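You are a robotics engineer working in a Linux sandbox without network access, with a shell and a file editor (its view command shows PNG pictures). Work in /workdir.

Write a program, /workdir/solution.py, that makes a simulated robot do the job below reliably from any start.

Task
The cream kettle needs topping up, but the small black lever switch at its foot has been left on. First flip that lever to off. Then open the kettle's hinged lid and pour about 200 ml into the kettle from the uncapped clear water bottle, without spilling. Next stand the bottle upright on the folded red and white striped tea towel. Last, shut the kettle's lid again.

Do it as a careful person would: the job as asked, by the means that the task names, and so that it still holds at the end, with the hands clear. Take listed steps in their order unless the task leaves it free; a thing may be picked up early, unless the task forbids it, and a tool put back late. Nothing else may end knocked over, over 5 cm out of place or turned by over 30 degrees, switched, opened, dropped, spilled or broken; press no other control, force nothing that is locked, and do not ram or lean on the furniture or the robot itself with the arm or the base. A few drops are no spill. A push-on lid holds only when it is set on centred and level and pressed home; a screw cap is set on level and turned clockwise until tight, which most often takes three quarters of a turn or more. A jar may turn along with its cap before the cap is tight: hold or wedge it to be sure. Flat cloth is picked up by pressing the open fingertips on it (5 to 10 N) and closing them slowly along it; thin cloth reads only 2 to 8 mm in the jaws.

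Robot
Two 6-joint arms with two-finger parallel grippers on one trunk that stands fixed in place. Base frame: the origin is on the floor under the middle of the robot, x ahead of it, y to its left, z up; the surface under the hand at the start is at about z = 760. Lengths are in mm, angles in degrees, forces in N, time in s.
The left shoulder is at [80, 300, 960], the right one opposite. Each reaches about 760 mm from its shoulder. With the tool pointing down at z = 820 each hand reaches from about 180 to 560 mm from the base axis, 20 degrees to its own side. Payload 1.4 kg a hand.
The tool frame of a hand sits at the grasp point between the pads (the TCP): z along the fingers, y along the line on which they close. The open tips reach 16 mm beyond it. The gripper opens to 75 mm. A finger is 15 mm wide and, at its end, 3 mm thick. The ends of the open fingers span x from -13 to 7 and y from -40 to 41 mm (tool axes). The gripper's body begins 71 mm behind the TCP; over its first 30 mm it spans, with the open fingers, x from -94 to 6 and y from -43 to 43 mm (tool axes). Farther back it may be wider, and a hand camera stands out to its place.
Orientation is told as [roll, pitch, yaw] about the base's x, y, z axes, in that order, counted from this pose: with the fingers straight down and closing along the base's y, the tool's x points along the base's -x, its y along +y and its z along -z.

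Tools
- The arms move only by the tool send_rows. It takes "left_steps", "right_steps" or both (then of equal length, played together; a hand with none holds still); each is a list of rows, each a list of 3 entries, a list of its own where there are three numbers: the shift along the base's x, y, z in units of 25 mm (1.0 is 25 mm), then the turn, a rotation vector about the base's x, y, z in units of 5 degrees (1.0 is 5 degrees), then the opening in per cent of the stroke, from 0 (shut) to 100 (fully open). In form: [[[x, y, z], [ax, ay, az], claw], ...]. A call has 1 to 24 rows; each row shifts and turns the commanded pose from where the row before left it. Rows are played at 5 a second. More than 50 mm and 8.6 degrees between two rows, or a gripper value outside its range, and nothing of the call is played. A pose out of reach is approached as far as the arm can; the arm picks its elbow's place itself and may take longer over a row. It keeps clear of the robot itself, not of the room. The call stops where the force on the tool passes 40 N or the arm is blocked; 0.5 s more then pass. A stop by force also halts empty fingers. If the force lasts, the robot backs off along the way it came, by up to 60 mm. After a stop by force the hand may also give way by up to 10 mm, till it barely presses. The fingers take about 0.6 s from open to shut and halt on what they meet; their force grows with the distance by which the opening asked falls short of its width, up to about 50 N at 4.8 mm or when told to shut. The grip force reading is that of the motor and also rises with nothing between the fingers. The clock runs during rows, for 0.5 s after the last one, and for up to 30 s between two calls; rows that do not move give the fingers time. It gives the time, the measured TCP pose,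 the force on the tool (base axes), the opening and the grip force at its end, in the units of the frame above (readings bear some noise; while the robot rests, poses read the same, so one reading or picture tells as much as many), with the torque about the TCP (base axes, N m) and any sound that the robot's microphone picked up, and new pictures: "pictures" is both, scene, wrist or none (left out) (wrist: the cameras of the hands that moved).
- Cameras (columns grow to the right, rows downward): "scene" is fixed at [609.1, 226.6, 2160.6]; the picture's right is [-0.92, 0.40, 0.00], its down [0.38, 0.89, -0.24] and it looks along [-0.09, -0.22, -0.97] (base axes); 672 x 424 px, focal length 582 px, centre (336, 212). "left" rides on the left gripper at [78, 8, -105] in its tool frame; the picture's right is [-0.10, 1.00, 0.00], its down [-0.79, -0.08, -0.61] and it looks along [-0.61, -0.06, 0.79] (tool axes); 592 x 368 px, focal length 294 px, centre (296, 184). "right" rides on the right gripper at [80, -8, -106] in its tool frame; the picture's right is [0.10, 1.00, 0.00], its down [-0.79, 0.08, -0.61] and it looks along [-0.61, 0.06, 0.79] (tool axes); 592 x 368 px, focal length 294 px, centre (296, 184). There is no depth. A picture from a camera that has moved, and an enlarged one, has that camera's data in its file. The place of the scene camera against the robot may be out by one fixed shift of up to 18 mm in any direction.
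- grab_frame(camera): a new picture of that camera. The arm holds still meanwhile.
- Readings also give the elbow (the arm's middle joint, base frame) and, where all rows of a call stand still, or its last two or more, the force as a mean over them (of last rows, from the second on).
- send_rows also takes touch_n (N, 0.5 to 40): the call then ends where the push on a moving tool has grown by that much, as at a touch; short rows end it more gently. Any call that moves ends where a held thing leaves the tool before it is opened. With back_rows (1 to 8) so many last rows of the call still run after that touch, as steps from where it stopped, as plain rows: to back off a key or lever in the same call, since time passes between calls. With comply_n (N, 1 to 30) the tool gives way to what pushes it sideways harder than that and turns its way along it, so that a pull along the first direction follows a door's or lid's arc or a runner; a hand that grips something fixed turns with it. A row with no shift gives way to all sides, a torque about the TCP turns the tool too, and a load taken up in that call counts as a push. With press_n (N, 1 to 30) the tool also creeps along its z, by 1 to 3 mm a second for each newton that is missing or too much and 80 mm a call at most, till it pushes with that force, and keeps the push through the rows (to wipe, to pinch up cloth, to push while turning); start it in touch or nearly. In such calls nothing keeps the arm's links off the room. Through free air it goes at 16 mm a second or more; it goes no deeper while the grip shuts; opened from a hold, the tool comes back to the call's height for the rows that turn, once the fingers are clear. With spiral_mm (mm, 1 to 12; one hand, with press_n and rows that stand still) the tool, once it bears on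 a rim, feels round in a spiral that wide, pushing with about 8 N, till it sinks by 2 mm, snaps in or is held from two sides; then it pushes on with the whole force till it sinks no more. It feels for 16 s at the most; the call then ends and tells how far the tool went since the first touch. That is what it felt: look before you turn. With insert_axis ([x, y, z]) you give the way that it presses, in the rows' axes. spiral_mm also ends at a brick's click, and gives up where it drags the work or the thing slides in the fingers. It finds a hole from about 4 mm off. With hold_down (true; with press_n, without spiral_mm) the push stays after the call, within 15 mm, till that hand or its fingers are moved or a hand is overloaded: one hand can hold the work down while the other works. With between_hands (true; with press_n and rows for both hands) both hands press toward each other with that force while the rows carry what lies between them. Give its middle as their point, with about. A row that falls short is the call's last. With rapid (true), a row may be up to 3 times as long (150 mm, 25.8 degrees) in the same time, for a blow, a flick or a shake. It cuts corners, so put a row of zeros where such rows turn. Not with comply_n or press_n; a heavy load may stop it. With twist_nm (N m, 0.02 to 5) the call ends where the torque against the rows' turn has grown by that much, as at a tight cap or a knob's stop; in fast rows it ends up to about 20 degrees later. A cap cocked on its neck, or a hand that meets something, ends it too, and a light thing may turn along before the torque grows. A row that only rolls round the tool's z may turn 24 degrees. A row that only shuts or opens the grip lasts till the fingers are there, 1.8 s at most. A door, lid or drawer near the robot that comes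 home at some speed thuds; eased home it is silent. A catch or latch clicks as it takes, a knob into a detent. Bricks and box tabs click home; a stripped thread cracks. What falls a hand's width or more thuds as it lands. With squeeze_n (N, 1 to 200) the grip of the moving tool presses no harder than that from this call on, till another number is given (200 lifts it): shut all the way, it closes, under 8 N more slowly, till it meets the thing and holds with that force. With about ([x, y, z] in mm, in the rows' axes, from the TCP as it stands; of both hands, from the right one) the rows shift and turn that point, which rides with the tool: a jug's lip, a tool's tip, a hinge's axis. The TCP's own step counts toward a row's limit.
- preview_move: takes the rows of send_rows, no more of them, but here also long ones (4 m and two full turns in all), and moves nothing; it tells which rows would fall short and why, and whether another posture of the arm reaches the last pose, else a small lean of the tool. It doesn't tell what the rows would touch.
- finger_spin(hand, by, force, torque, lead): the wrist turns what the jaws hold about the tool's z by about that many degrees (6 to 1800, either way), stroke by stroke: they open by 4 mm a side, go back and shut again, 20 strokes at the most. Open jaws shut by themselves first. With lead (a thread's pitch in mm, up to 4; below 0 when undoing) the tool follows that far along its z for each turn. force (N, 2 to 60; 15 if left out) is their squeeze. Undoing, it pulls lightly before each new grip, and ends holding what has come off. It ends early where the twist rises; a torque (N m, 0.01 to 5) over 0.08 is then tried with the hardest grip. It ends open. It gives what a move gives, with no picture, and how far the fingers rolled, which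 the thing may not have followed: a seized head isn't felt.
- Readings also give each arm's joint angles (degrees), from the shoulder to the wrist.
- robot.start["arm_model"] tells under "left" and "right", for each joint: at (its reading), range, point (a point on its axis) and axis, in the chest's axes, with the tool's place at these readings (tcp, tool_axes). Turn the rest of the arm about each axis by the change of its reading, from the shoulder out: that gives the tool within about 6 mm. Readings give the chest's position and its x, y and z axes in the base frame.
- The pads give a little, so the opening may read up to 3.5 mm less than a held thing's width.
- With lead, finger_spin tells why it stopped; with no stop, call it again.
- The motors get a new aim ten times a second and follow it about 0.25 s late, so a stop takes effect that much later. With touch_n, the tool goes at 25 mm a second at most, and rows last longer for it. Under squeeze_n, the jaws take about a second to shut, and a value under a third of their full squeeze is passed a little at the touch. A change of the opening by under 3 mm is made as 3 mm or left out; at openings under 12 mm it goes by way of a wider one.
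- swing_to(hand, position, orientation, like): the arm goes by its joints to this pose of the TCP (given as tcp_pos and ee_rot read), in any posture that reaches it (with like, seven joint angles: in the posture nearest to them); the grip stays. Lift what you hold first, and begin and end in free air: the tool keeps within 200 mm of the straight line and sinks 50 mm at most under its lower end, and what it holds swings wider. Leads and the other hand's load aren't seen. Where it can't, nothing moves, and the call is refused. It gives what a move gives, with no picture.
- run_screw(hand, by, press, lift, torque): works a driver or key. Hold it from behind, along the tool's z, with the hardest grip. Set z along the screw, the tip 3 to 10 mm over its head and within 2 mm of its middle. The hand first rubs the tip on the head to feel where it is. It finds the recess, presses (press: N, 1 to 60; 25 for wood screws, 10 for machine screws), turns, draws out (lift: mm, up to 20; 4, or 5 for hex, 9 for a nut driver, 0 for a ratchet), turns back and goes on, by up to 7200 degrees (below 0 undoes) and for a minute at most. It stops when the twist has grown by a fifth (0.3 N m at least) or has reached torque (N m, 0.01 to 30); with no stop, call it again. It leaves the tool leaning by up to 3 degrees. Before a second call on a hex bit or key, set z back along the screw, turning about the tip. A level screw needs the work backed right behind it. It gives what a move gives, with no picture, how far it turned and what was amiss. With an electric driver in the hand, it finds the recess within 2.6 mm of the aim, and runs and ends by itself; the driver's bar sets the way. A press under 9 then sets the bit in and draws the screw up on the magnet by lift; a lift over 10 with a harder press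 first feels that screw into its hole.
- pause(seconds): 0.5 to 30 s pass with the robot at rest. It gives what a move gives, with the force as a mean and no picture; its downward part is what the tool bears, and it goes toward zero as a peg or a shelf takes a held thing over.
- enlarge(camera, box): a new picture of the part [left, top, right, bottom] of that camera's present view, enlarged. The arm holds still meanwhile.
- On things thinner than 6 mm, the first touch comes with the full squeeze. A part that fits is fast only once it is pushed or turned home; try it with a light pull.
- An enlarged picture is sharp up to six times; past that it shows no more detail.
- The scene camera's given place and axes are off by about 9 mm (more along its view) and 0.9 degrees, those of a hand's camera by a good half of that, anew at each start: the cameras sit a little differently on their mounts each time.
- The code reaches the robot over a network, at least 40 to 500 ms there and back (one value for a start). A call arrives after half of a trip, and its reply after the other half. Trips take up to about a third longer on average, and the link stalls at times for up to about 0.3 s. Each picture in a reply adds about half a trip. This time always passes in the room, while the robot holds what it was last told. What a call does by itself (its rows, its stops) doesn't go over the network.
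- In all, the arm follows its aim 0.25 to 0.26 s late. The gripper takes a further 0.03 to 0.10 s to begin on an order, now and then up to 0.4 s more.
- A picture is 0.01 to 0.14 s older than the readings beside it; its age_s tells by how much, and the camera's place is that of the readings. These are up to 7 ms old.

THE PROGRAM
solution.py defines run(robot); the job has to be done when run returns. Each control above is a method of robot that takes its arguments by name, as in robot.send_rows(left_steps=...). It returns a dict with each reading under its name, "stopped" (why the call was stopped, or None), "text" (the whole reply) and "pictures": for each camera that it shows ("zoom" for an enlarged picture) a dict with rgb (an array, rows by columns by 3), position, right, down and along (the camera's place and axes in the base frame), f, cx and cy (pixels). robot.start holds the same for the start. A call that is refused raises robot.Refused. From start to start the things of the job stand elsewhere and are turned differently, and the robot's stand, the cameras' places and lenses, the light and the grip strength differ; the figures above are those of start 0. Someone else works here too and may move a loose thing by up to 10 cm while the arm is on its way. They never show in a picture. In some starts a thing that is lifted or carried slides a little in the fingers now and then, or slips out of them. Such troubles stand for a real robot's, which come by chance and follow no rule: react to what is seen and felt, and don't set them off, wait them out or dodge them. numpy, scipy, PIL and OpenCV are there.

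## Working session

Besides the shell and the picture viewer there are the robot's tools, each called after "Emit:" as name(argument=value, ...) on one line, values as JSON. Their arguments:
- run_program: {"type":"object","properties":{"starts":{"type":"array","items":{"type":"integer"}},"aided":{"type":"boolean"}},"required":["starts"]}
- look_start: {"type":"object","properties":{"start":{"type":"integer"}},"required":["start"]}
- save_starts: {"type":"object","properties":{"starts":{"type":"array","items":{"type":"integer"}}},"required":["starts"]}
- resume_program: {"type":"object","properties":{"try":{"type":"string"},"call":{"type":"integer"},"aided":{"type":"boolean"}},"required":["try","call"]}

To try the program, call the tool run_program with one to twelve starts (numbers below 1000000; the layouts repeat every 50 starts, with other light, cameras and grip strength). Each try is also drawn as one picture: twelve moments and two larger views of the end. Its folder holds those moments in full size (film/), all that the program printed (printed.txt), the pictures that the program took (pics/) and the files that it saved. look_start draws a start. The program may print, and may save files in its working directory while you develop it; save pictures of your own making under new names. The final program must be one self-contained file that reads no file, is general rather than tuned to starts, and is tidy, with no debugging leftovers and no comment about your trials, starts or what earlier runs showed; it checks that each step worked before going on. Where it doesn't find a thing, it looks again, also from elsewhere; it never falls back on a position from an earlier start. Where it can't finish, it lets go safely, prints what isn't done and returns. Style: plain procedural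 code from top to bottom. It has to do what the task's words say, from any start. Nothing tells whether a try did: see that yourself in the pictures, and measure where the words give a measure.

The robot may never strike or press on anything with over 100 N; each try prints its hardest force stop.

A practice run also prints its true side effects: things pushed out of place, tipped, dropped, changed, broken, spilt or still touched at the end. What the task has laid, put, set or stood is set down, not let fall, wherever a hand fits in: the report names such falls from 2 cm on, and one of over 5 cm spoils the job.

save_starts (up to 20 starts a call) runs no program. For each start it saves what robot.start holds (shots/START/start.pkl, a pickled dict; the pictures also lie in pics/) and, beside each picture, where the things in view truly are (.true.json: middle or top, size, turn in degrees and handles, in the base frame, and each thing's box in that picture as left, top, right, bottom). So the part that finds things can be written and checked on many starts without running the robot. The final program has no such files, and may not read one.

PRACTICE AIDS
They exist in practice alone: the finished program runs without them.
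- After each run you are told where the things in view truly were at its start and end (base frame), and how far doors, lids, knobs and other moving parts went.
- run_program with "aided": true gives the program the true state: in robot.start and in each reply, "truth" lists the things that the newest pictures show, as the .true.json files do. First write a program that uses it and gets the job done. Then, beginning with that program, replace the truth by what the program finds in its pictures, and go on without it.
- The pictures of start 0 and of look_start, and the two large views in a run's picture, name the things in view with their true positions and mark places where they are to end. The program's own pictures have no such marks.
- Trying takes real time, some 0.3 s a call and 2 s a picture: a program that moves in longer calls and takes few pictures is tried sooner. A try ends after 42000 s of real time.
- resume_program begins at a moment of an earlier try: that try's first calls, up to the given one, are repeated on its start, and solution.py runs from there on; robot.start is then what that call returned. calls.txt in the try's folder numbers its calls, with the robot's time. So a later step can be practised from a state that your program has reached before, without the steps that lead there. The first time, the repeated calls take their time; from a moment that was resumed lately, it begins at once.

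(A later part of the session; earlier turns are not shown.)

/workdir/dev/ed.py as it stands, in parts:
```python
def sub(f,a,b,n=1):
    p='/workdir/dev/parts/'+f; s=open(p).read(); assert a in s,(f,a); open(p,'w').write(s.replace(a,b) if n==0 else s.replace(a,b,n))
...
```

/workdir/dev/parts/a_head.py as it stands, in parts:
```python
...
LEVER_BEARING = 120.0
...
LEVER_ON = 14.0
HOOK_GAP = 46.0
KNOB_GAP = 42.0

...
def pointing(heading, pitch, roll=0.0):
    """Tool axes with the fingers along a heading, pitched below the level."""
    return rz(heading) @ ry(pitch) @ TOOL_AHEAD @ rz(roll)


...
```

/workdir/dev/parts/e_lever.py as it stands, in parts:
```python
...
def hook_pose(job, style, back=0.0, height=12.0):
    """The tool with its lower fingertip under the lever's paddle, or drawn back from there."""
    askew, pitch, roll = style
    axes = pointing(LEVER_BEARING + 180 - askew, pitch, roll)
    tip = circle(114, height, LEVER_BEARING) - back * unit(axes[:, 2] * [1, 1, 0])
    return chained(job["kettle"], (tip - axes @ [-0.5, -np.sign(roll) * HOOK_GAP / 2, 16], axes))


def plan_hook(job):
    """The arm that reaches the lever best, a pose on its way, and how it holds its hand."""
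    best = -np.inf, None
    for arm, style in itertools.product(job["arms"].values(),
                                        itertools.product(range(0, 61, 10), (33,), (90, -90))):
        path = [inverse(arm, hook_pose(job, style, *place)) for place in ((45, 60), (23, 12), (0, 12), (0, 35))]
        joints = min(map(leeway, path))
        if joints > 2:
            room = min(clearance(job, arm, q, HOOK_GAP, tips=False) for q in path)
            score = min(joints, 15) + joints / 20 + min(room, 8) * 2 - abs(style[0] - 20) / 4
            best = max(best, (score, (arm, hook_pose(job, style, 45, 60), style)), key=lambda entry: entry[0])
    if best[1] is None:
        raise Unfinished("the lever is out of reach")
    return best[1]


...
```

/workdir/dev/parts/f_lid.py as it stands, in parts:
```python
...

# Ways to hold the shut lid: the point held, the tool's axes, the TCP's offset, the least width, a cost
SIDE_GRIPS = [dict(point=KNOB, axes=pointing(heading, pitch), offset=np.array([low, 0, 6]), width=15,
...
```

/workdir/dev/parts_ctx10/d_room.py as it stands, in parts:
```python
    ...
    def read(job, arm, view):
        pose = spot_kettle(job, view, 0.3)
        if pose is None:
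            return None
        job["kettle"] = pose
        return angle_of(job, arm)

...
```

```bash
cd /workdir && ls; ls tries 2>/dev/null | tr '\n' ' ' | head -c 3000; echo; cat dev/sm.sh; cat dev/hook.py | head -80; cat dev/gl.txt
```

```text
dev
pics
runs
shots
solution.py
start0

#!/bin/bash
cd /workdir/runs; for d in $1*; do echo -n "== $d: "; grep -E "MISS| ! |False|plan_|weigh|MOVED|lever_angle|lid_angle|check_hold|set_down|Error" $d/out.txt | sed -E 's/^ *[0-9]+- *([0-9]+) +[0-9]+ /\1:/; s/array//g; s/, None, ..\)/)/; s/[0-9]+:weigh /W/; s/ +! ([0-9]+) send_rows None ..heard: ([a-z]+).*/\2/; s/ +! ([0-9]+) send_rows None .*out of reach.*/\1:OOR/; s/[0-9]+:check_hold \[ *([0-9]+).*gap (.*)/h\1,\2/; s/plan_(lid|hook|bottle) \(.(.)[a-z]+.,? ?(-?[0-9]*).*/\1\2\3/; s/[0-9]+:(lid|lever)_angle \(.[a-z]+., (.*)\)/A\2/; s/set_down.*/SD/' | tr '\n' ' ' | cut -c1-900; echo; done


# ================= development hooks
import sys,time,pickle,traceback
np.set_printoptions(precision=1,suppress=True,linewidth=220)
_out=None
def P(*a): print(*a,file=_out,flush=True)
class Tap:
    def __init__(s,robot):
        s._r=robot; s.start=robot.start; s.Refused=robot.Refused; s.log=[('start',{},robot.start)]; s.truth={}; s.n=0; s.t=0; s._note(robot.start)
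    def _note(s,r):
        s.t=r.get('t',s.t)
        for t in r.get('truth',[]):
            o=s.truth.get(t['name']); s.truth[t['name']]=t
            if o and 'centre' in t and length(np.subtract(o['centre'],t['centre']))>8 and t['name'] not in('kettle lid','kettle switch','lid','dial') and 'cord' not in t['name'] and not (t['name']=='water bottle' and _job and any(a['hold'] is not None for a in _job[0]['arms'].values())): P('   MOVED',s.n,t['name'],o['centre'],t['centre'],t.get('tilt'))
    def __getattr__(s,name):
        f=getattr(s._r,name)
        def call(**kw):
            t0=time.time(); r=f(**kw); r['real']=time.time()-t0; s.n+=1; s._note(r)
            s.log.append((name,kw,{a:b for a,b in r.items() if a!='pictures'}))
            odd=[l for l in r['text'].split('\n') if not l.startswith(('left_','right_','t:','chest','head','stops so far')) and 'joints allow' not in l] if name not in('grab_frame','enlarge') else []
            if odd or r.get('stopped'): P('   !',s.n,name,r.get('stopped'),str(odd)[:200])
            return r
        return call
def _tr(job,n,k): return job['robot'].truth.get(n,{}).get(k)
def _kerr(job):
    k=job['robot'].truth.get('kettle')
    if not k or job['kettle'] is None: return ''
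    a=np.radians(k['yaw']); K=np.array(k['centre'])-31.4*np.array([np.cos(a),np.sin(a),0]); K[2]=760
    return f"Kerr {job['kettle'][0]-K} {wrapped(bearing(job['kettle'][1][:,0])-k['yaw']-180):.1f} tilt {k['tilt']}"
def _berr(job,p):
    b=job['robot'].truth.get('water bottle')
    return '' if not b or p is None else f"Berr {placed(p,[0,0,106.5])-b['centre']} tilt {np.degrees(np.arccos(min(1,p[1][2,2]))):.1f}/{b['tilt']}"
def _snap(job):
    j={k:v for k,v in job.items() if k!='robot'}
    j['arms']={h:{k:v for k,v in a.items() if k not in('views','brightest')} for h,a in job['arms'].items()}
    return pickle.dumps(j)
_snaps={}; _views=[]
def _wrap(name,show):
    f=globals()[name]
    def g(job,*a,**k):
        n0=job['robot'].n
        if name in STEPS: _snaps[name]=(n0,_snap(job))
        r=f(job,*a,**k)
        s=show(job,r,*a)
        if s is not None: P(f"{n0:3d}-{job['robot'].n:3d} {job['robot'].t:5.0f} {name}",s)
        return r
    globals()[name]=g
STEPS=('survey','switch_off','open_lid','fill_kettle','stand_bottle','shut_lid')
for _n in STEPS: _wrap(_n,lambda job,r:'=====')
_wrap('study_kettle',lambda job,r,arm,*a:f"{arm['hand']} {len(arm['views'])} {_kerr(job)} off {arm['offsets']}")
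_wrap('sight_kettle',lambda job,r,arm,*a:f"{arm['hand']} {arm['read'].round()} {_kerr(job)}")
_wrap('find',lambda job,r,name:f"{name} {job[name]} true {_tr(job,'water bottle' if name=='bottle' else 'folded tea towel','centre')}")
_wrap('plan_hook',lambda job,r:(r[0]['hand'],r[2]))
_wrap('plan_lid',lambda job,r,*a:(r[0]['hand'],round(bearing(r[2][0]['axes'][:,2])),r[2][0]['offset'],r[2][1]))
_wrap('plan_bottle',lambda job,r:(r[0]['hand'],r[2][0][0],np.array(r[2][1])))
_wrap('lever_angle',lambda job,r,arm:(arm['hand'],r if r is None else float(r),_tr(job,'kettle switch','now'),_kerr(job)))
_wrap('lid_angle',lambda job,r,arm:(arm['hand'],r if r is None else float(r),_tr(job,'kettle lid','now'),_kerr(job)))
_wrap('swing_lid',lambda job,r,arm,g,goal:(r,goal,round(job['lid'],1)))
_wrap('grip_lid',lambda job,r,arm,*a:(bool(r),arm['gap']))
_wrap('lid_held_at',lambda job,r,arm,g:(np.array(r),arm['gap']))
_wrap('set_fingers',lambda job,r,arm,o:(arm['gap'],job['robot'].log[-1][2][arm['hand']+'_finger_force']) if o==0 else None)
_wrap('reach',lambda job,r,arm,pose,*a:None if r else f"MISS {tool_now(arm)[0]-pose[0]}")
_wrap('sight_bottle',lambda job,r,arm,d:f"{r} {_berr(job,(job['bottle'],np.eye(3)))}")
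_wrap('check_hold',lambda job,r,arm:f"{arm['hold'][0]} {np.degrees(arm['hold'][1][:,2])} {_berr(job,bottle_now(arm))} gap {arm['gap']}")
_wrap('weigh',lambda job,r,arm:round(r))
_wrap('tip',lambda job,r,arm,way,a,*x:f"{a[0]:.1f}->{max(a[1:]):.1f}->{a[-1]:.1f} is {np.degrees(np.arccos(bottle_now(arm)[1][2,2])):.1f} lip {within(job['kettle'],placed(bottle_now(arm),rz(-way[1])@LIP))} {r} real {job['robot'].log[-1][2]['real']:.0f}")
_wrap('bring_to_kettle',lambda job,r,*a:f"{np.array(r)} {_kerr(job)}")
_wrap('set_down',lambda job,r,arm,foot:f"{job['bottle']} foot {foot}")
_nv=new_view
def new_view(arm,picture):
    v=_nv(arm,picture)
    if _job: _views.append((_job[0]['robot'].n,arm['hand'],dict(rgb=picture['rgb'],f=picture['f'],cx=picture['cx'],cy=picture['cy']),__import__('zlib').compress(_snap(_job[0]),1),dict(_job[0]['robot'].truth)))
    return v
_job=[]; _nj=new_job
def new_job(robot):
    if RESUME:
        job=pickle.loads(pickle.load(open(f'/workdir/runs/{RESUME[0]}/snaps.pkl','rb'))[RESUME[1]][1]); job['robot']=robot
        for a in job['arms'].values(): a.update(views=[],brightest=0)
        for n in STEPS[:STEPS.index(RESUME[1])]: globals()[n]=lambda job:None
_wrap('grip_lower',lambda job,r,arm,g:(r,arm['gap'],_kerr(job)))
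```

```bash
cd /workdir/dev && cat > unused.py <<'E'
import ast,glob,collections
s=''.join(open(f).read() for f in sorted(glob.glob('/workdir/dev/parts/*.py')))
t=ast.parse(s)
loads=collections.Counter(n.id for n in ast.walk(t) if isinstance(n,ast.Name) and isinstance(n.ctx,ast.Load))
for n in t.body:
    names=[]
    if isinstance(n,(ast.FunctionDef,ast.ClassDef)): names=[n.name]
    elif isinstance(n,ast.Assign): names=[x.id for tg in n.targets for x in ast.walk(tg) if isinstance(x,ast.Name)]
    elif isinstance(n,(ast.Import,ast.ImportFrom)): names=[(a.asname or a.name) for a in n.names]
    for k in names:
        if not loads[k]: print('unused top',k)
for f in ast.walk(t):
    if isinstance(f,ast.FunctionDef):
        l={n.id for n in ast.walk(f) if isinstance(n,ast.Name) and isinstance(n.ctx,ast.Load)}
        st={n.id for n in ast.walk(f) if isinstance(n,ast.Name) and isinstance(n.ctx,ast.Store)}|{a.arg for a in f.args.args}
        u=[x for x in st-l if x!='_']
        if u: print(f.name,u)
print('long',[i+1 for i,l in enumerate(s.split('\n')) if len(l)>120])
E
python3 unused.py
```

```text
spot_towel ['arm']
long []
```

```bash
cd /workdir/runs && ls | tr '\n' ' ' | head -c 4000; echo; du -sh /workdir/runs; df -h /workdir | tail -1; ls 048_start103; head -c 1500 048_start103/printed.txt
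```

```text
005_start0 006_start0 007_start10 007_start20 007_start28 008_start0 008_start13 008_start19 008_start9 009_start0 010_start0 011_start0 011_start9 012_start0 013_start0 014_start0 015_start0 016_start0 017_start0 018_start0 019_start0 020_start0 021_start0 022_start1 022_start12 023_start1 023_start12 023_start26 024_start12 024_start20 024_start26 024_start37 024_start43 024_start47 025_start15 025_start20 025_start21 025_start37 025_start4 025_start42 025_start43 025_start47 026_start0 027_start16 027_start2 027_start22 027_start35 027_start41 027_start46 027_start6 027_start7 028_start3 029_start17 029_start2 029_start3 029_start32 029_start44 029_start46 030_start17 030_start3 030_start32 030_start44 030_start45 031_start32 032_start32 033_start44 034_start11 034_start17 034_start3 034_start32 034_start4 034_start43 035_start14 035_start18 035_start23 035_start24 035_start5 035_start8 036_start25 036_start27 036_start29 036_start30 036_start31 036_start33 036_start34 036_start36 036_start38 036_start39 036_start40 036_start48 037_start33 037_start36 037_start38 037_start49 037_start79 037_start90 038_start40 039_start40 040_start40 041_start40 042_start40 043_start25 043_start34 043_start39 043_start48 043_start53 043_start82 044_start67 044_start83 044_start86 044_start88 044_start94 044_start95 045_start95 046_start94 047_start95 048_start103 048_start117 048_start132 048_start144 048_start145 048_start149 
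4.9G	/workdir/runs
/dev/vda        252G  6.8G   75G   9% /
calls.txt
film
film.png
log.pkl
out.txt
pics
printed.txt
snaps.pkl
solution.py
views.pkl
Done; about 204 ml were poured.
```

```bash
cd /workdir/dev && cp -r parts parts_ctx11 && python3 - <<'E'
from ed import *
sub('e_lever.py',"    askew, pitch, roll = style\n    axes = pointing(LEVER_BEARING + 180 - askew, pitch, roll)","    askew, roll = style\n    axes = pointing(LEVER_BEARING + 180 - askew, HOOK_PITCH, roll)")
sub('e_lever.py',"""itertools.product(job["arms"].values(),
                                        itertools.product(range(0, 61, 10), (33,), (90, -90))):""","""itertools.product(job["arms"].values(), itertools.product(range(0, 61, 10), (90, -90))):""")
sub('a_head.py',"HOOK_GAP = 46.0\n","HOOK_PITCH = 33.0\nHOOK_GAP = 46.0\n")
sub('f_lid.py',"# Ways to hold the shut lid: the point held, the tool's axes, the TCP's offset, the least width, a cost","# Ways to hold the lid, told for the shut lid: the point held, the tool's axes, the TCP's offset,\n# the least width between the shut fingers, a cost and, where it is wider than usual, the gap to come with")
E
diff -r parts parts_ctx11; python3 unused.py; python3 build.py final; grep -nE "print|#" /workdir/solution.py | grep -v -- "------"; cd /workdir && python3 -c "import solution"; rm -rf /workdir/__pycache__
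```

```text
diff -r parts/a_head.py parts_ctx11/a_head.py
42d41
< HOOK_PITCH = 33.0
diff -r parts/e_lever.py parts_ctx11/e_lever.py
7,8c7,8
<     askew, roll = style
<     axes = pointing(LEVER_BEARING + 180 - askew, HOOK_PITCH, roll)
---
>     askew, pitch, roll = style
>     axes = pointing(LEVER_BEARING + 180 - askew, pitch, roll)
16c16,17
<     for arm, style in itertools.product(job["arms"].values(), itertools.product(range(0, 61, 10), (90, -90))):
---
>     for arm, style in itertools.product(job["arms"].values(),
>                                         itertools.product(range(0, 61, 10), (33,), (90, -90))):
diff -r parts/f_lid.py parts_ctx11/f_lid.py
5,6c5
< # Ways to hold the lid, told for the shut lid: the point held, the tool's axes, the TCP's offset,
< # the least width between the shut fingers, a cost and, where it is wider than usual, the gap to come with
---
> # Ways to hold the shut lid: the point held, the tool's axes, the TCP's offset, the least width, a cost
spot_towel ['arm']
long []
1787 lines
18:# The arms
31:# The kettle, from the middle of its foot, with x toward the spout
46:# The bottle, from the middle of its foot, and the towel
51:GRIPS = ((12, 102, 0), (20, 92, 2), (6, 112, 3), (28, 85, 5))  # pitch, height, cost
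52:BOTTLE_SQUEEZES = (11, 17)  # a soft touch, then a hold that does not dent the thin plastic
55:# Pouring, in grams or ml: what the bottle holds back at each tilt follows from its shape
1244:# Ways to hold the lid, told for the shut lid: the point held, the tool's axes, the TCP's offset,
1245:# the least width between the shut fingers, a cost and, where it is wider than usual, the gap to come with
1680:        print("About %.0f ml went into the kettle instead of %.0f." % (job["poured"], WANTED))
1771:            print("The %s hand is not clear: %s." % (arm["hand"], trouble))
1783:            print("Stopped: %s. Not done: %s." % (trouble, "; ".join(name for name, _ in steps[index:])))
1786:    print("Done; about %.0f ml were poured." % job["poured"])
```

Emit:
run_program(starts=[200,201,202,204,206,207])

```text
start 200: the program ran to its end; ended at 711 s after 305 calls; force stops 0; side effects: none; picture: runs/049_start200/film.png
truly, at the start (base frame, mm): kettle switch middle [604.0, -165.0, 789.0], turned to 14.0 degrees (shut 0.0, open 14.0); kettle lid middle [701.0, -113.0, 975.0], turned to -0.0 degrees (shut 0.0, open 82.0); water bottle middle [534.0, 203.0, 866.0], turned 98.0 degrees; kettle middle [700.0, -141.0, 874.0], turned -90.0 degrees; folded tea towel middle [405.0, -193.0, 768.0], turned -27.0 degrees; lid middle [450.0, -350.0, 766.0], turned -90.0 degrees; lid middle [400.0, -500.0, 913.0], turned -90.0 degrees; coffee jar middle [400.0, -500.0, 841.0], turned -90.0 degrees; dial middle [530.0, -450.0, 808.0], turned to 0.0 degrees (shut 0.0, open 355.0); kitchen timer middle [530.0, -450.0, 777.0], turned -90.0 degrees; teaspoon middle [590.0, -220.0, 767.0], turned -78.0 degrees; sponge middle [640.0, -510.0, 776.0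]; kettle base middle [700.0, -110.0, 771.0], turned -90.0 degrees; mobile phone middle [625.0, 575.0, 765.0], turned 76.0 degrees; table ironing board middle [765.0, 250.0, 768.0], turned -90.0 degrees; creased handkerchief middle [768.0, 247.0, 777.0], its own corners [[626.0, 385.0, 778.0], [628.0, 126.0, 780.0], [893.0, 120.0, 777.0], [891.0, 379.0, 781.0]], 100% lying open
truly, at the end (base frame, mm): kettle switch middle [605.0, -163.0, 798.0], turned to 0.0 degrees (shut 0.0, open 14.0); kettle lid middle [703.0, -112.0, 975.0], turned to -0.0 degrees (shut 0.0, open 82.0); water bottle middle [394.0, -198.0, 883.0], turned 103.0 degrees; kettle middle [702.0, -140.0, 874.0], turned -91.0 degrees; folded tea towel middle [405.0, -193.0, 768.0], turned -27.0 degrees; lid middle [400.0, -500.0, 913.0], turned -90.0 degrees; coffee jar middle [400.0, -500.0, 841.0], turned -90.0 degrees; lid middle [450.0, -350.0, 766.0], turned -90.0 degrees; dial middle [530.0, -450.0, 808.0], turned to 0.0 degrees (shut 0.0, open 355.0); kitchen timer middle [530.0, -450.0, 777.0], turned -90.0 degrees; teaspoon middle [590.0, -220.0, 767.0], turned -78.0 degrees
truly, parts that move: kettle switch turns from 0 (shut) to 14 (open) degrees: 14 at the start, -0 to 14 on the way, 0 at the end; kettle lid turns from 0 (shut) to 82 (open) degrees: -0 at the start, -0 to 82 on the way, -0 at the end; dial turns from 0 (shut) to 355 (open) degrees: 0 at the start, 0 to 0 on the way, 0 at the end; desk fan speed dial turns from 0 (shut) to 120 (open) degrees: 0 at the start, 0 to 0 on the way, 0 at the end; spray bottle trigger turns from 0 (shut) to 20 (open) degrees: -0 at the start, -0 to -0 on the way, -0 at the end; desk fan vanes turns from 0 (shut) to 180 (open) degrees: 0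 at the start, 0 to 0 on the way, 0 at the end
Done; about 224 ml were poured.

start 201: the program ran to its end; ended at 829 s after 343 calls; force stops 0; side effects: none; picture: runs/049_start201/film.png
truly, at the start (base frame, mm): kettle switch middle [554.0, -165.0, 789.0], turned to 14.0 degrees (shut 0.0, open 14.0); kettle lid middle [651.0, -113.0, 975.0], turned to -0.0 degrees (shut 0.0, open 82.0); water bottle middle [401.0, 95.0, 866.0], turned -129.0 degrees; kettle middle [650.0, -141.0, 874.0], turned -90.0 degrees; folded tea towel middle [386.0, -161.0, 768.0], turned 0.0 degrees; lid middle [400.0, -350.0, 766.0], turned -90.0 degrees; dial middle [480.0, -450.0, 808.0], turned to 0.0 degrees (shut 0.0, open 355.0); teaspoon middle [540.0, -220.0, 767.0], turned -78.0 degrees; kitchen timer middle [480.0, -450.0, 777.0], turned -90.0 degrees; lid middle [350.0, -500.0, 913.0], turned -90.0 degrees; coffee jar middle [350.0, -500.0, 841.0], turned -90.0 degrees; sponge middle [590.0, -510.0, 776.0]; kettle base middle [650.0, -110.0, 771.0], turned -90.0 degrees; table ironing board middle [715.0, 250.0, 768.0], turned -90.0 degrees; creased handkerchief middle [718.0, 247.0, 777.0], its own corners [[576.0, 385.0, 778.0], [578.0, 126.0, 780.0], [843.0, 120.0, 777.0], [841.0, 379.0, 781.0]], 100% lying open; mobile phone middle [575.0, 575.0, 765.0], turned 76.0 degrees
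truly, at the end (base frame, mm): kettle switch middle [555.0, -166.0, 798.0], turned to 0.0 degrees (shut 0.0, open 14.0); kettle lid middle [651.0, -112.0, 975.0], turned to -0.0 degrees (shut 0.0, open 82.0); water bottle middle [378.0, -166.0, 883.0], turned -111.0 degrees; kettle middle [651.0, -140.0, 874.0], turned -89.0 degrees; folded tea towel middle [386.0, -161.0, 768.0], turned 0.0 degrees; lid middle [350.0, -500.0, 913.0], turned -90.0 degrees; coffee jar middle [350.0, -500.0, 841.0], turned -90.0 degrees; lid middle [400.0, -350.0, 766.0], turned -90.0 degrees; dial middle [480.0, -450.0, 808.0], turned to 0.0 degrees (shut 0.0, open 355.0); kitchen timer middle [480.0, -450.0, 777.0], turned -90.0 degrees; teaspoon middle [540.0, -220.0, 767.0], turned -78.0 degrees
truly, parts that move: kettle switch turns from 0 (shut) to 14 (open) degrees: 14 at the start, -0 to 14 on the way, 0 at the end; kettle lid turns from 0 (shut) to 82 (open) degrees: -0 at the start, -0 to 82 on the way, -0 at the end; dial turns from 0 (shut) to 355 (open) degrees: 0 at the start, 0 to 0 on the way, 0 at the end; spray bottle trigger turns from 0 (shut) to 20 (open) degrees: -0 at the start, -0 to -0 on the way, -0 at the end; desk fan speed dial turns from 0 (shut) to 120 (open) degrees: 0 at the start, 0 to 0 on the way, 0 at the end; desk fan vanes turns from 0 (shut) to 180 (open) degrees: 0 at the start, 0 to 0 on the way, 0 at the end
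Done; about 202 ml were poured.

start 202: the program ran to its end; ended at 729 s after 312 calls; force stops 0; side effects: none; picture: runs/049_start202/film.png
truly, at the start (base frame, mm): kettle switch middle [554.0, -165.0, 789.0], turned to 14.0 degrees (shut 0.0, open 14.0); kettle lid middle [651.0, -113.0, 975.0], turned to -0.0 degrees (shut 0.0, open 82.0); water bottle middle [426.0, 171.0, 866.0], turned 80.0 degrees; kettle middle [650.0, -141.0, 874.0], turned -90.0 degrees; folded tea towel middle [352.0, -23.0, 768.0], turned 60.0 degrees; lid middle [400.0, -350.0, 766.0], turned -90.0 degrees; dial middle [480.0, -450.0, 808.0], turned to 0.0 degrees (shut 0.0, open 355.0); teaspoon middle [540.0, -220.0, 767.0], turned -78.0 degrees; kitchen timer middle [480.0, -450.0, 777.0], turned -90.0 degrees; coffee jar middle [350.0, -500.0, 841.0], turned -90.0 degrees; sponge middle [590.0, -510.0, 776.0]; kettle base middle [650.0, -110.0, 771.0], turned -90.0 degrees; table ironing board middle [715.0, 250.0, 768.0], turned -90.0 degrees; creased handkerchief middle [718.0, 247.0, 777.0], its own corners [[576.0, 385.0, 778.0], [578.0, 126.0, 780.0], [843.0, 120.0, 777.0], [841.0, 379.0, 781.0]], 100% lying open; mobile phone middle [575.0, 575.0, 765.0], turned 76.0 degrees; spray bottle trigger middle [714.0, -474.0, 985.0], turned to -0.0 degrees (shut 0.0, open 20.0)
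truly, at the end (base frame, mm): kettle switch middle [555.0, -161.0, 798.0], turned to 0.0 degrees (shut 0.0, open 14.0); kettle lid middle [653.0, -111.0, 975.0], turned to -0.0 degrees (shut 0.0, open 82.0); water bottle middle [353.0, -22.0, 883.0], turned 97.0 degrees; kettle middle [652.0, -139.0, 874.0], turned -91.0 degrees; folded tea towel middle [352.0, -23.0, 768.0], turned 60.0 degrees; lid middle [350.0, -500.0, 913.0], turned -90.0 degrees; coffee jar middle [350.0, -500.0, 841.0], turned -90.0 degrees; lid middle [400.0, -350.0, 766.0], turned -90.0 degrees; dial middle [480.0, -450.0, 808.0], turned to 0.0 degrees (shut 0.0, open 355.0); kitchen timer middle [480.0, -450.0, 777.0], turned -90.0 degrees; teaspoon middle [540.0, -220.0, 767.0], turned -78.0 degrees
truly, parts that move: kettle switch turns from 0 (shut) to 14 (open) degrees: 14 at the start, -0 to 14 on the way, 0 at the end; kettle lid turns from 0 (shut) to 82 (open) degrees: -0 at the start, -0 to 81.7 on the way, -0 at the end; dial turns from 0 (shut) to 355 (open) degrees: 0 at the start, 0 to 0 on the way, 0 at the end; spray bottle trigger turns from 0 (shut) to 20 (open) degrees: -0 at the start, -0 to -0 on the way, -0 at the end; desk fan vanes turns from 0 (shut) to 180 (open) degrees: 0 at the start, 0 to 0 on the way, 0 at the end; desk fan speed dial turns from 0 (shut) to 120 (open) degrees: 0 at the start, 0 to 0 on the way, 0 at the end
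Done; about 207 ml were poured.

start 204: the program ran to its end; ended at 778 s after 307 calls; force stops 0; side effects: none; picture: runs/049_start204/film.png
truly, at the start (base frame, mm): kettle switch middle [554.0, -65.0, 789.0], turned to 14.0 degrees (shut 0.0, open 14.0); kettle lid middle [651.0, -13.0, 975.0], turned to -0.0 degrees (shut 0.0, open 82.0); water bottle middle [381.0, 254.0, 866.0], turned 111.0 degrees; kettle middle [650.0, -41.0, 874.0], turned -90.0 degrees; folded tea towel middle [355.0, -71.0, 768.0], turned 116.0 degrees; lid middle [350.0, -400.0, 913.0], turned -90.0 degrees; coffee jar middle [350.0, -400.0, 841.0], turned -90.0 degrees; dial middle [480.0, -350.0, 808.0], turned to 0.0 degrees (shut 0.0, open 355.0); lid middle [400.0, -250.0, 766.0], turned -90.0 degrees; kitchen timer middle [480.0, -350.0, 777.0], turned -90.0 degrees; teaspoon middle [540.0, -120.0, 767.0], turned -78.0 degrees; sponge middle [590.0, -410.0, 776.0]; creased handkerchief middle [718.0, 347.0, 777.0], its own corners [[576.0, 485.0, 778.0], [578.0, 226.0, 780.0], [843.0, 220.0, 777.0], [841.0, 479.0, 781.0]], 100% lying open; table ironing board middle [715.0, 350.0, 768.0], turned -90.0 degrees; spray bottle trigger middle [714.0, -374.0, 985.0], turned to -0.0 degrees (shut 0.0, open 20.0); spray bottle middle [720.0, -410.0, 895.0], turned -80.0 degrees
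truly, at the end (base frame, mm): kettle switch middle [553.0, -61.0, 798.0], turned to 0.0 degrees (shut 0.0, open 14.0); kettle lid middle [651.0, -11.0, 975.0], turned to -0.0 degrees (shut 0.0, open 82.0); water bottle middle [348.0, -75.0, 883.0], turned 126.0 degrees; kettle middle [650.0, -38.0, 874.0], turned -91.0 degrees; folded tea towel middle [355.0, -71.0, 768.0], turned 116.0 degrees; lid middle [350.0, -400.0, 913.0], turned -90.0 degrees; coffee jar middle [350.0, -400.0, 841.0], turned -90.0 degrees; lid middle [400.0, -250.0, 766.0], turned -90.0 degrees; dial middle [480.0, -350.0, 808.0], turned to 0.0 degrees (shut 0.0, open 355.0); kitchen timer middle [480.0, -350.0, 777.0], turned -90.0 degrees; teaspoon middle [540.0, -120.0, 767.0], turned -78.0 degrees; sponge middle [590.0, -410.0, 776.0]; spray bottle trigger middle [714.0, -374.0, 985.0], turned to -0.0 degrees (shut 0.0, open 20.0)
truly, parts that move: kettle switch turns from 0 (shut) to 14 (open) degrees: 14 at the start, -0 to 14 on the way, 0 at the end; kettle lid turns from 0 (shut) to 82 (open) degrees: -0 at the start, -0 to 82 on the way, -0 at the end; dial turns from 0 (shut) to 355 (open) degrees: 0 at the start, 0 to 0 on the way, 0 at the end; spray bottle trigger turns from 0 (shut) to 20 (open) degrees: -0 at the start, -0 to -0 on the way, -0 at the end; desk fan speed dial turns from 0 (shut) to 120 (open) degrees: 0 at the start, 0 to 0 on the way, 0 at the end; desk fan vanes turns from 0 (shut) to 180 (open) degrees: 0 at the start, 0 to 0 on the way, 0 at the end
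Done; about 218 ml were poured.

start 206: the program ran to its end; ended at 875 s after 316 calls; force stops 0; side effects: none; picture: runs/049_start206/film.png
truly, at the start (base frame, mm): kettle switch middle [554.0, -115.0, 789.0], turned to 14.0 degrees (shut 0.0, open 14.0); kettle lid middle [651.0, -63.0, 975.0], turned to -0.0 degrees (shut 0.0, open 82.0); water bottle middle [379.0, 222.0, 866.0], turned 123.0 degrees; kettle middle [650.0, -91.0, 874.0], turned -90.0 degrees; folded tea towel middle [353.0, -75.0, 768.0], turned 160.0 degrees; lid middle [400.0, -300.0, 766.0], turned -90.0 degrees; dial middle [480.0, -400.0, 808.0], turned to 0.0 degrees (shut 0.0, open 355.0); coffee jar middle [350.0, -450.0, 841.0], turned -90.0 degrees; kitchen timer middle [480.0, -400.0, 777.0], turned -90.0 degrees; teaspoon middle [540.0, -170.0, 767.0], turned -78.0 degrees; sponge middle [590.0, -460.0, 776.0]; creased handkerchief middle [718.0, 297.0, 777.0], its own corners [[576.0, 435.0, 778.0], [578.0, 176.0, 780.0], [843.0, 170.0, 777.0], [841.0, 429.0, 781.0]], 100% lying open; table ironing board middle [715.0, 300.0, 768.0], turned -90.0 degrees; spray bottle trigger middle [714.0, -424.0, 985.0], turned to -0.0 degrees (shut 0.0, open 20.0); spray bottle middle [720.0, -460.0, 895.0], turned -80.0 degrees; kettle base middle [650.0, -60.0, 771.0], turned -90.0 degrees
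truly, at the end (base frame, mm): kettle switch middle [554.0, -112.0, 798.0], turned to 0.0 degrees (shut 0.0, open 14.0); kettle lid middle [652.0, -62.0, 975.0], turned to -0.0 degrees (shut 0.0, open 82.0); water bottle middle [348.0, -78.0, 883.0], turned 139.0 degrees; kettle middle [651.0, -90.0, 874.0], turned -92.0 degrees; folded tea towel middle [353.0, -75.0, 768.0], turned 160.0 degrees; lid middle [350.0, -450.0, 913.0], turned -90.0 degrees; coffee jar middle [350.0, -450.0, 841.0], turned -90.0 degrees; lid middle [400.0, -300.0, 766.0], turned -90.0 degrees; dial middle [480.0, -400.0, 808.0], turned to 0.0 degrees (shut 0.0, open 355.0); kitchen timer middle [480.0, -400.0, 777.0], turned -90.0 degrees; teaspoon middle [540.0, -170.0, 767.0], turned -78.0 degrees
truly, parts that move: kettle switch turns from 0 (shut) to 14 (open) degrees: 14 at the start, -0 to 14 on the way, 0 at the end; kettle lid turns from 0 (shut) to 82 (open) degrees: -0 at the start, -0 to 82 on the way, -0 at the end; dial turns from 0 (shut) to 355 (open) degrees: 0 at the start, 0 to 0 on the way, 0 at the end; spray bottle trigger turns from 0 (shut) to 20 (open) degrees: -0 at the start, -0 to -0 on the way, -0 at the end; desk fan vanes turns from 0 (shut) to 180 (open) degrees: 0 at the start, 0 to 0 on the way, 0 at the end; desk fan speed dial turns from 0 (shut) to 120 (open) degrees: 0 at the start, 0 to 0 on the way, 0 at the end
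Done; about 206 ml were poured.

start 207: the program ran to its end; ended at 775 s after 292 calls; force stops 0; side effects: none; picture: runs/049_start207/film.png
truly, at the start (base frame, mm): kettle switch middle [604.0, -115.0, 789.0], turned to 14.0 degrees (shut 0.0, open 14.0); kettle lid middle [701.0, -63.0, 975.0], turned to -0.0 degrees (shut 0.0, open 82.0); water bottle middle [422.0, 118.0, 866.0], turned 33.0 degrees; kettle middle [700.0, -91.0, 874.0], turned -90.0 degrees; folded tea towel middle [365.0, -66.0, 768.0], turned 17.0 degrees; lid middle [450.0, -300.0, 766.0], turned -90.0 degrees; coffee jar middle [400.0, -450.0, 841.0], turned -90.0 degrees; dial middle [530.0, -400.0, 808.0], turned to 0.0 degrees (shut 0.0, open 355.0); kitchen timer middle [530.0, -400.0, 777.0], turned -90.0 degrees; teaspoon middle [590.0, -170.0, 767.0], turned -78.0 degrees; sponge middle [640.0, -460.0, 776.0]; creased handkerchief middle [768.0, 297.0, 777.0], its own corners [[626.0, 435.0, 778.0], [628.0, 176.0, 780.0], [893.0, 170.0, 777.0], [891.0, 429.0, 781.0]], 100% lying open; table ironing board middle [765.0, 300.0, 768.0], turned -90.0 degrees; kettle base middle [700.0, -60.0, 771.0], turned -90.0 degrees; spray bottle middle [770.0, -460.0, 895.0], turned -80.0 degrees; mobile phone middle [625.0, 625.0, 765.0], turned 76.0 degrees
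truly, at the end (base frame, mm): kettle switch middle [606.0, -115.0, 798.0], turned to 0.0 degrees (shut 0.0, open 14.0); kettle lid middle [703.0, -63.0, 975.0], turned to -0.0 degrees (shut 0.0, open 82.0); water bottle middle [360.0, -75.0, 883.0], turned 55.0 degrees; kettle middle [703.0, -91.0, 874.0], turned -90.0 degrees; folded tea towel middle [365.0, -66.0, 768.0], turned 17.0 degrees; lid middle [400.0, -450.0, 913.0], turned -90.0 degrees; coffee jar middle [400.0, -450.0, 841.0], turned -90.0 degrees; lid middle [450.0, -300.0, 766.0], turned -90.0 degrees; dial middle [530.0, -400.0, 808.0], turned to 0.0 degrees (shut 0.0, open 355.0); kitchen timer middle [530.0, -400.0, 777.0], turned -90.0 degrees
truly, parts that move: kettle switch turns from 0 (shut) to 14 (open) degrees: 14 at the start, -0 to 14 on the way, 0 at the end; kettle lid turns from 0 (shut) to 82 (open) degrees: -0 at the start, -0 to 82 on the way, -0 at the end; dial turns from 0 (shut) to 355 (open) degrees: 0 at the start, 0 to 0 on the way, 0 at the end; spray bottle trigger turns from 0 (shut) to 20 (open) degrees: -0 at the start, -0 to -0 on the way, -0 at the end; desk fan speed dial turns from 0 (shut) to 120 (open) degrees: 0 at the start, 0 to 0 on the way, 0 at the end; desk fan vanes turns from 0 (shut) to 180 (open) degrees: 0 at the start, 0 to 0 on the way, 0 at the end
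Done; about 190 ml were poured.
```

View /workdir/runs/049_start200/film.png

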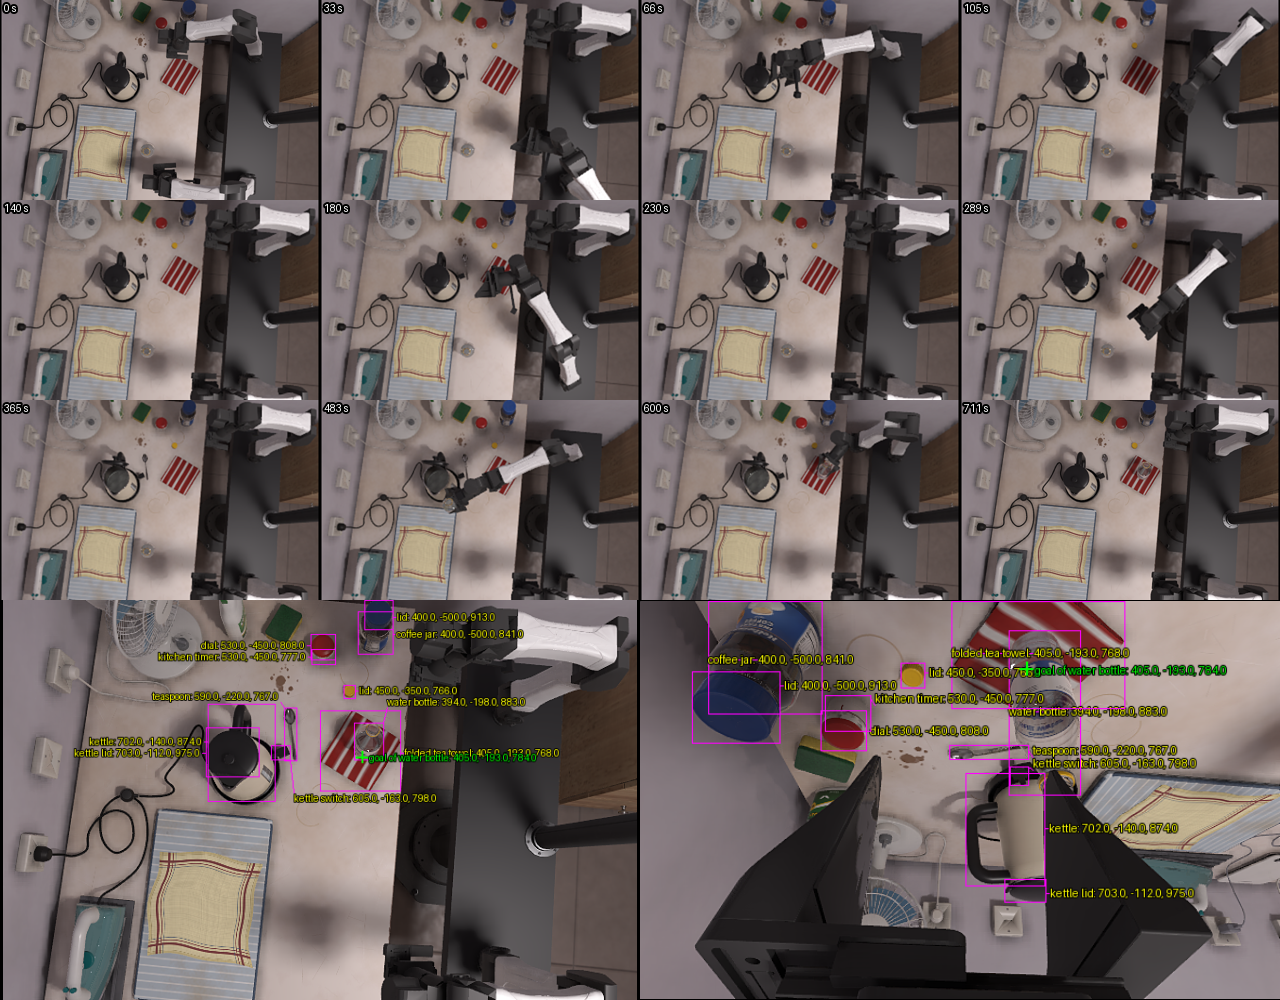

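```bash
cd /workdir/dev; cat t58.py; cat dv.py | head -60; ls ../runs/049_start200 ../runs/049_start200/film; ls ../runs/049_start200/pics | wc -l; ls ../runs/049_start200/pics | tail -8; tail -5 ../runs/049_start200/calls.txt | cut -c1-300
```

```text
# water level before / after, rectified on the plane through the bottle's axis
from dv import *
def strips(run):
    got={}
    for n,job,arm,v,T in views(run):
        b=T.get('water bottle') or None
        if v['f']<330 or arm['hold'] is not None or job['bottle'] is not None and False: continue
        e=v['camera'][0]; ray=v['camera'][1]@np.r_[(np.array(v['rgb'].shape[1::-1])/2-v['centre'])/v['f'],1]
        key='after' if job['poured']>0 else 'before'
        cand=[h for h in job['hints']]
        lev=TABLE+(17 if key=='after' else 0)
        t=(lev+130-e[2])/ray[2]
        if not 150<t<700: continue
        aim=e+t*ray
        if job['kettle'] is not None and length((aim-job['kettle'][0])[:2])<150: continue
        p,sh=fit_bottle(v,(aim-130*UP,rz(bearing(aim-e))),[25,8,3,.5,.5,0])
        el=-elevation(aim-e)
        if sh[0]>.4 and sh[1]+sh[2]>.25 and (key not in got or abs(el-25)<got[key][0]): got[key]=(abs(el-25),v,p)
    out=[]
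    for key in('before','after'):
        if key not in got: out.append(np.zeros((645,240,3),np.uint8)); continue
        _,v,p=got[key]; side=np.cross(UP,unit((p[0]-v['camera'][0])*[1,1,0]))
        u,z=np.meshgrid(np.arange(240)/3-40,215-np.arange(645)/3)
        im=sample(v['rgb'],pixels(v,v['camera'],p[0]+u[...,None]*side+z[...,None]*p[1][:,2])); im=np.clip((im-im.mean())*1.6+140,0,255).astype(np.uint8).copy()
        for h in range(0,215,5):
            y=int((215-h)*3); cv2.line(im,(0,y),(14 if h%10==0 else 7,y),(255,0,0),1); cv2.line(im,(239,y),(225 if h%10==0 else 232,y),(255,0,0),1)
            if h%20==0: cv2.putText(im,str(h),(0,y-2),0,.35,(200,0,0),1)
        cv2.putText(im,run[4:]+' '+key,(30,15),0,.5,(0,120,0),2); out.append(im)
    return out
ims=sum([strips(r) for r in sys.argv[1:]],[]); tile(ims,6,240)
"""dev harness: loads parts, logs robot calls"""
import sys,glob,pickle,time,traceback,os
import numpy as np
np.set_printoptions(precision=1,suppress=True,linewidth=200)
for _f in sorted(glob.glob('/workdir/dev/parts/*.py')): exec(compile(open(_f).read(),_f,'exec'),globals())
class Tap:
    def __init__(s,robot):
        s._r=robot; s.start=robot.start; s.Refused=robot.Refused; s.log=[('start',{},robot.start)]; s.truth={}; s.n=0; s._note(robot.start)
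    def _note(s,r):
        for t in r.get('truth',[]): s.truth[t['name']]=t
    def __getattr__(s,name):
        f=getattr(s._r,name)
        def call(**kw):
            t0=time.time(); r=f(**kw); r['real']=time.time()-t0; s.n+=1; s.log.append((name,kw,r)); s._note(r)
            odd=[l for l in r['text'].split('\n') if not l.startswith(('left_','right_','t:','chest','head')) and 'joints allow' not in l] if name not in('grab_frame','enlarge') else []
            if odd or r.get('stopped'): print('   !',s.n,name,r.get('stopped'),odd)
            return r
        return call
def true_kettle(T):
    k=T['kettle']; a=np.radians(k['yaw']); K=np.array(k['centre'])-31.4*np.array([np.cos(a),np.sin(a),0]); K[2]=760
    return K,rz(k['yaw']+180)
def dump(job,name='job.pkl'):
    j={k:v for k,v in job.items() if k not in('robot','seen','reply')}
    j['arms']={h:{k:v for k,v in a.items() if k!='views'} for h,a in job['arms'].items()}
    j['calls']=job['robot'].n
    pickle.dump(j,open(name,'wb'))
def restore(robot,path):
    job=pickle.load(open(path,'rb')); job['robot']=robot; job['seen']=[]
    for a in job['arms'].values(): a['views']=[]
    return job
def harness(robot,body,quiet=True):
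    if quiet: sys.stdout=open('out.txt','w',buffering=1)
    tap=Tap(robot); t=time.time()
    try: body(tap)
    except Exception: print(traceback.format_exc()); sys.__stdout__.write(traceback.format_exc()[-600:])
    finally:
        print('calls',tap.n,'real',round(time.time()-t),'cpu',round(time.process_time())); pickle.dump(tap.log,open('log.pkl','wb'))
def say(job,arm,tag,pose=None):
    now=tool_now(arm); e='' if pose is None else f"err {now[0]-pose[0]} {turn_of(now[1]@pose[1].T)}"
    print(f"{job['robot'].n:3d} {job['reply']['t']:6.1f} {arm['hand'][0]} {tag:10s}",now[0],e,'F',arm['force'],'T',list(arm['torque'].round(2).tolist()),'gap',arm['gap'],job['reply'][arm['hand']+'_finger_force'])
def tile(ims,cols,w=None,out='/workdir/dev/s.png'):
    ims=[np.clip(i,0,255).astype(np.uint8) for i in ims]
    w=w or ims[0].shape[1]; h=round(ims[0].shape[0]*w/ims[0].shape[1])
    ims=[cv2.resize(i,(w,h),interpolation=cv2.INTER_AREA if i.shape[1]>w else cv2.INTER_CUBIC) for i in ims]
    ims+= [ims[0]*0]*(-len(ims)%cols)
    cv2.imwrite(out,np.vstack([np.hstack(ims[i:i+cols]) for i in range(0,len(ims),cols)])[...,::-1])
def replay(run,jobfile):
    """yield (n, job, arm, view, reply) for each wrist picture of a logged run"""
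    L=pickle.load(open(f'/workdir/runs/{run}/log.pkl','rb')); job=pickle.load(open(jobfile if '/' in jobfile else f'/workdir/runs/{run}/{jobfile}','rb'))
    job['truth']={}
    for a in job['arms'].values(): a.setdefault('slack',np.zeros(6)); a.setdefault('tcp',WRIST_TO_TCP)
    for n,(name,kw,r) in enumerate(L):
        for t in r.get('truth',[]): job['truth'][t['name']]=t
        if 'left_tcp_pos' in r:
            for a in job['arms'].values(): take_readings(a,r)
        if name in('grab_frame','enlarge') and kw['camera'] in SIDES:
            arm=job['arms'][kw['camera']]; yield n,job,arm,new_view(arm,list(r['pictures'].values())[0]),r
def dots(im,uv,col=(0,255,0),r=1.2):
    for u in np.reshape(uv,(-1,2)): cv2.circle(im,tuple(int(x) for x in np.round((np.clip(u,-99,3000)-.5)*16)),int(r*16),col,-1,cv2.LINE_AA,4)
    return im
../runs/049_start200:
calls.txt
film
film.png
pics
printed.txt
solution.py

../runs/049_start200/film:
00_0s.png
01_33s.png
02_66s.png
03_105s.png
04_140s.png
05_180s.png
06_230s.png
07_289s.png
08_365s.png
09_483s.png
10_600s.png
11_711s.png
140
319_zoom.json
319_zoom.png
323_right.json
323_right.png
348_right.json
348_right.png
349_zoom.json
349_zoom.png
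301 705.6 s send_rows
302 708.2 s send_rows
303 708.3 s grab_frame
304 708.6 s enlarge
305 710.9 s send_rows
```

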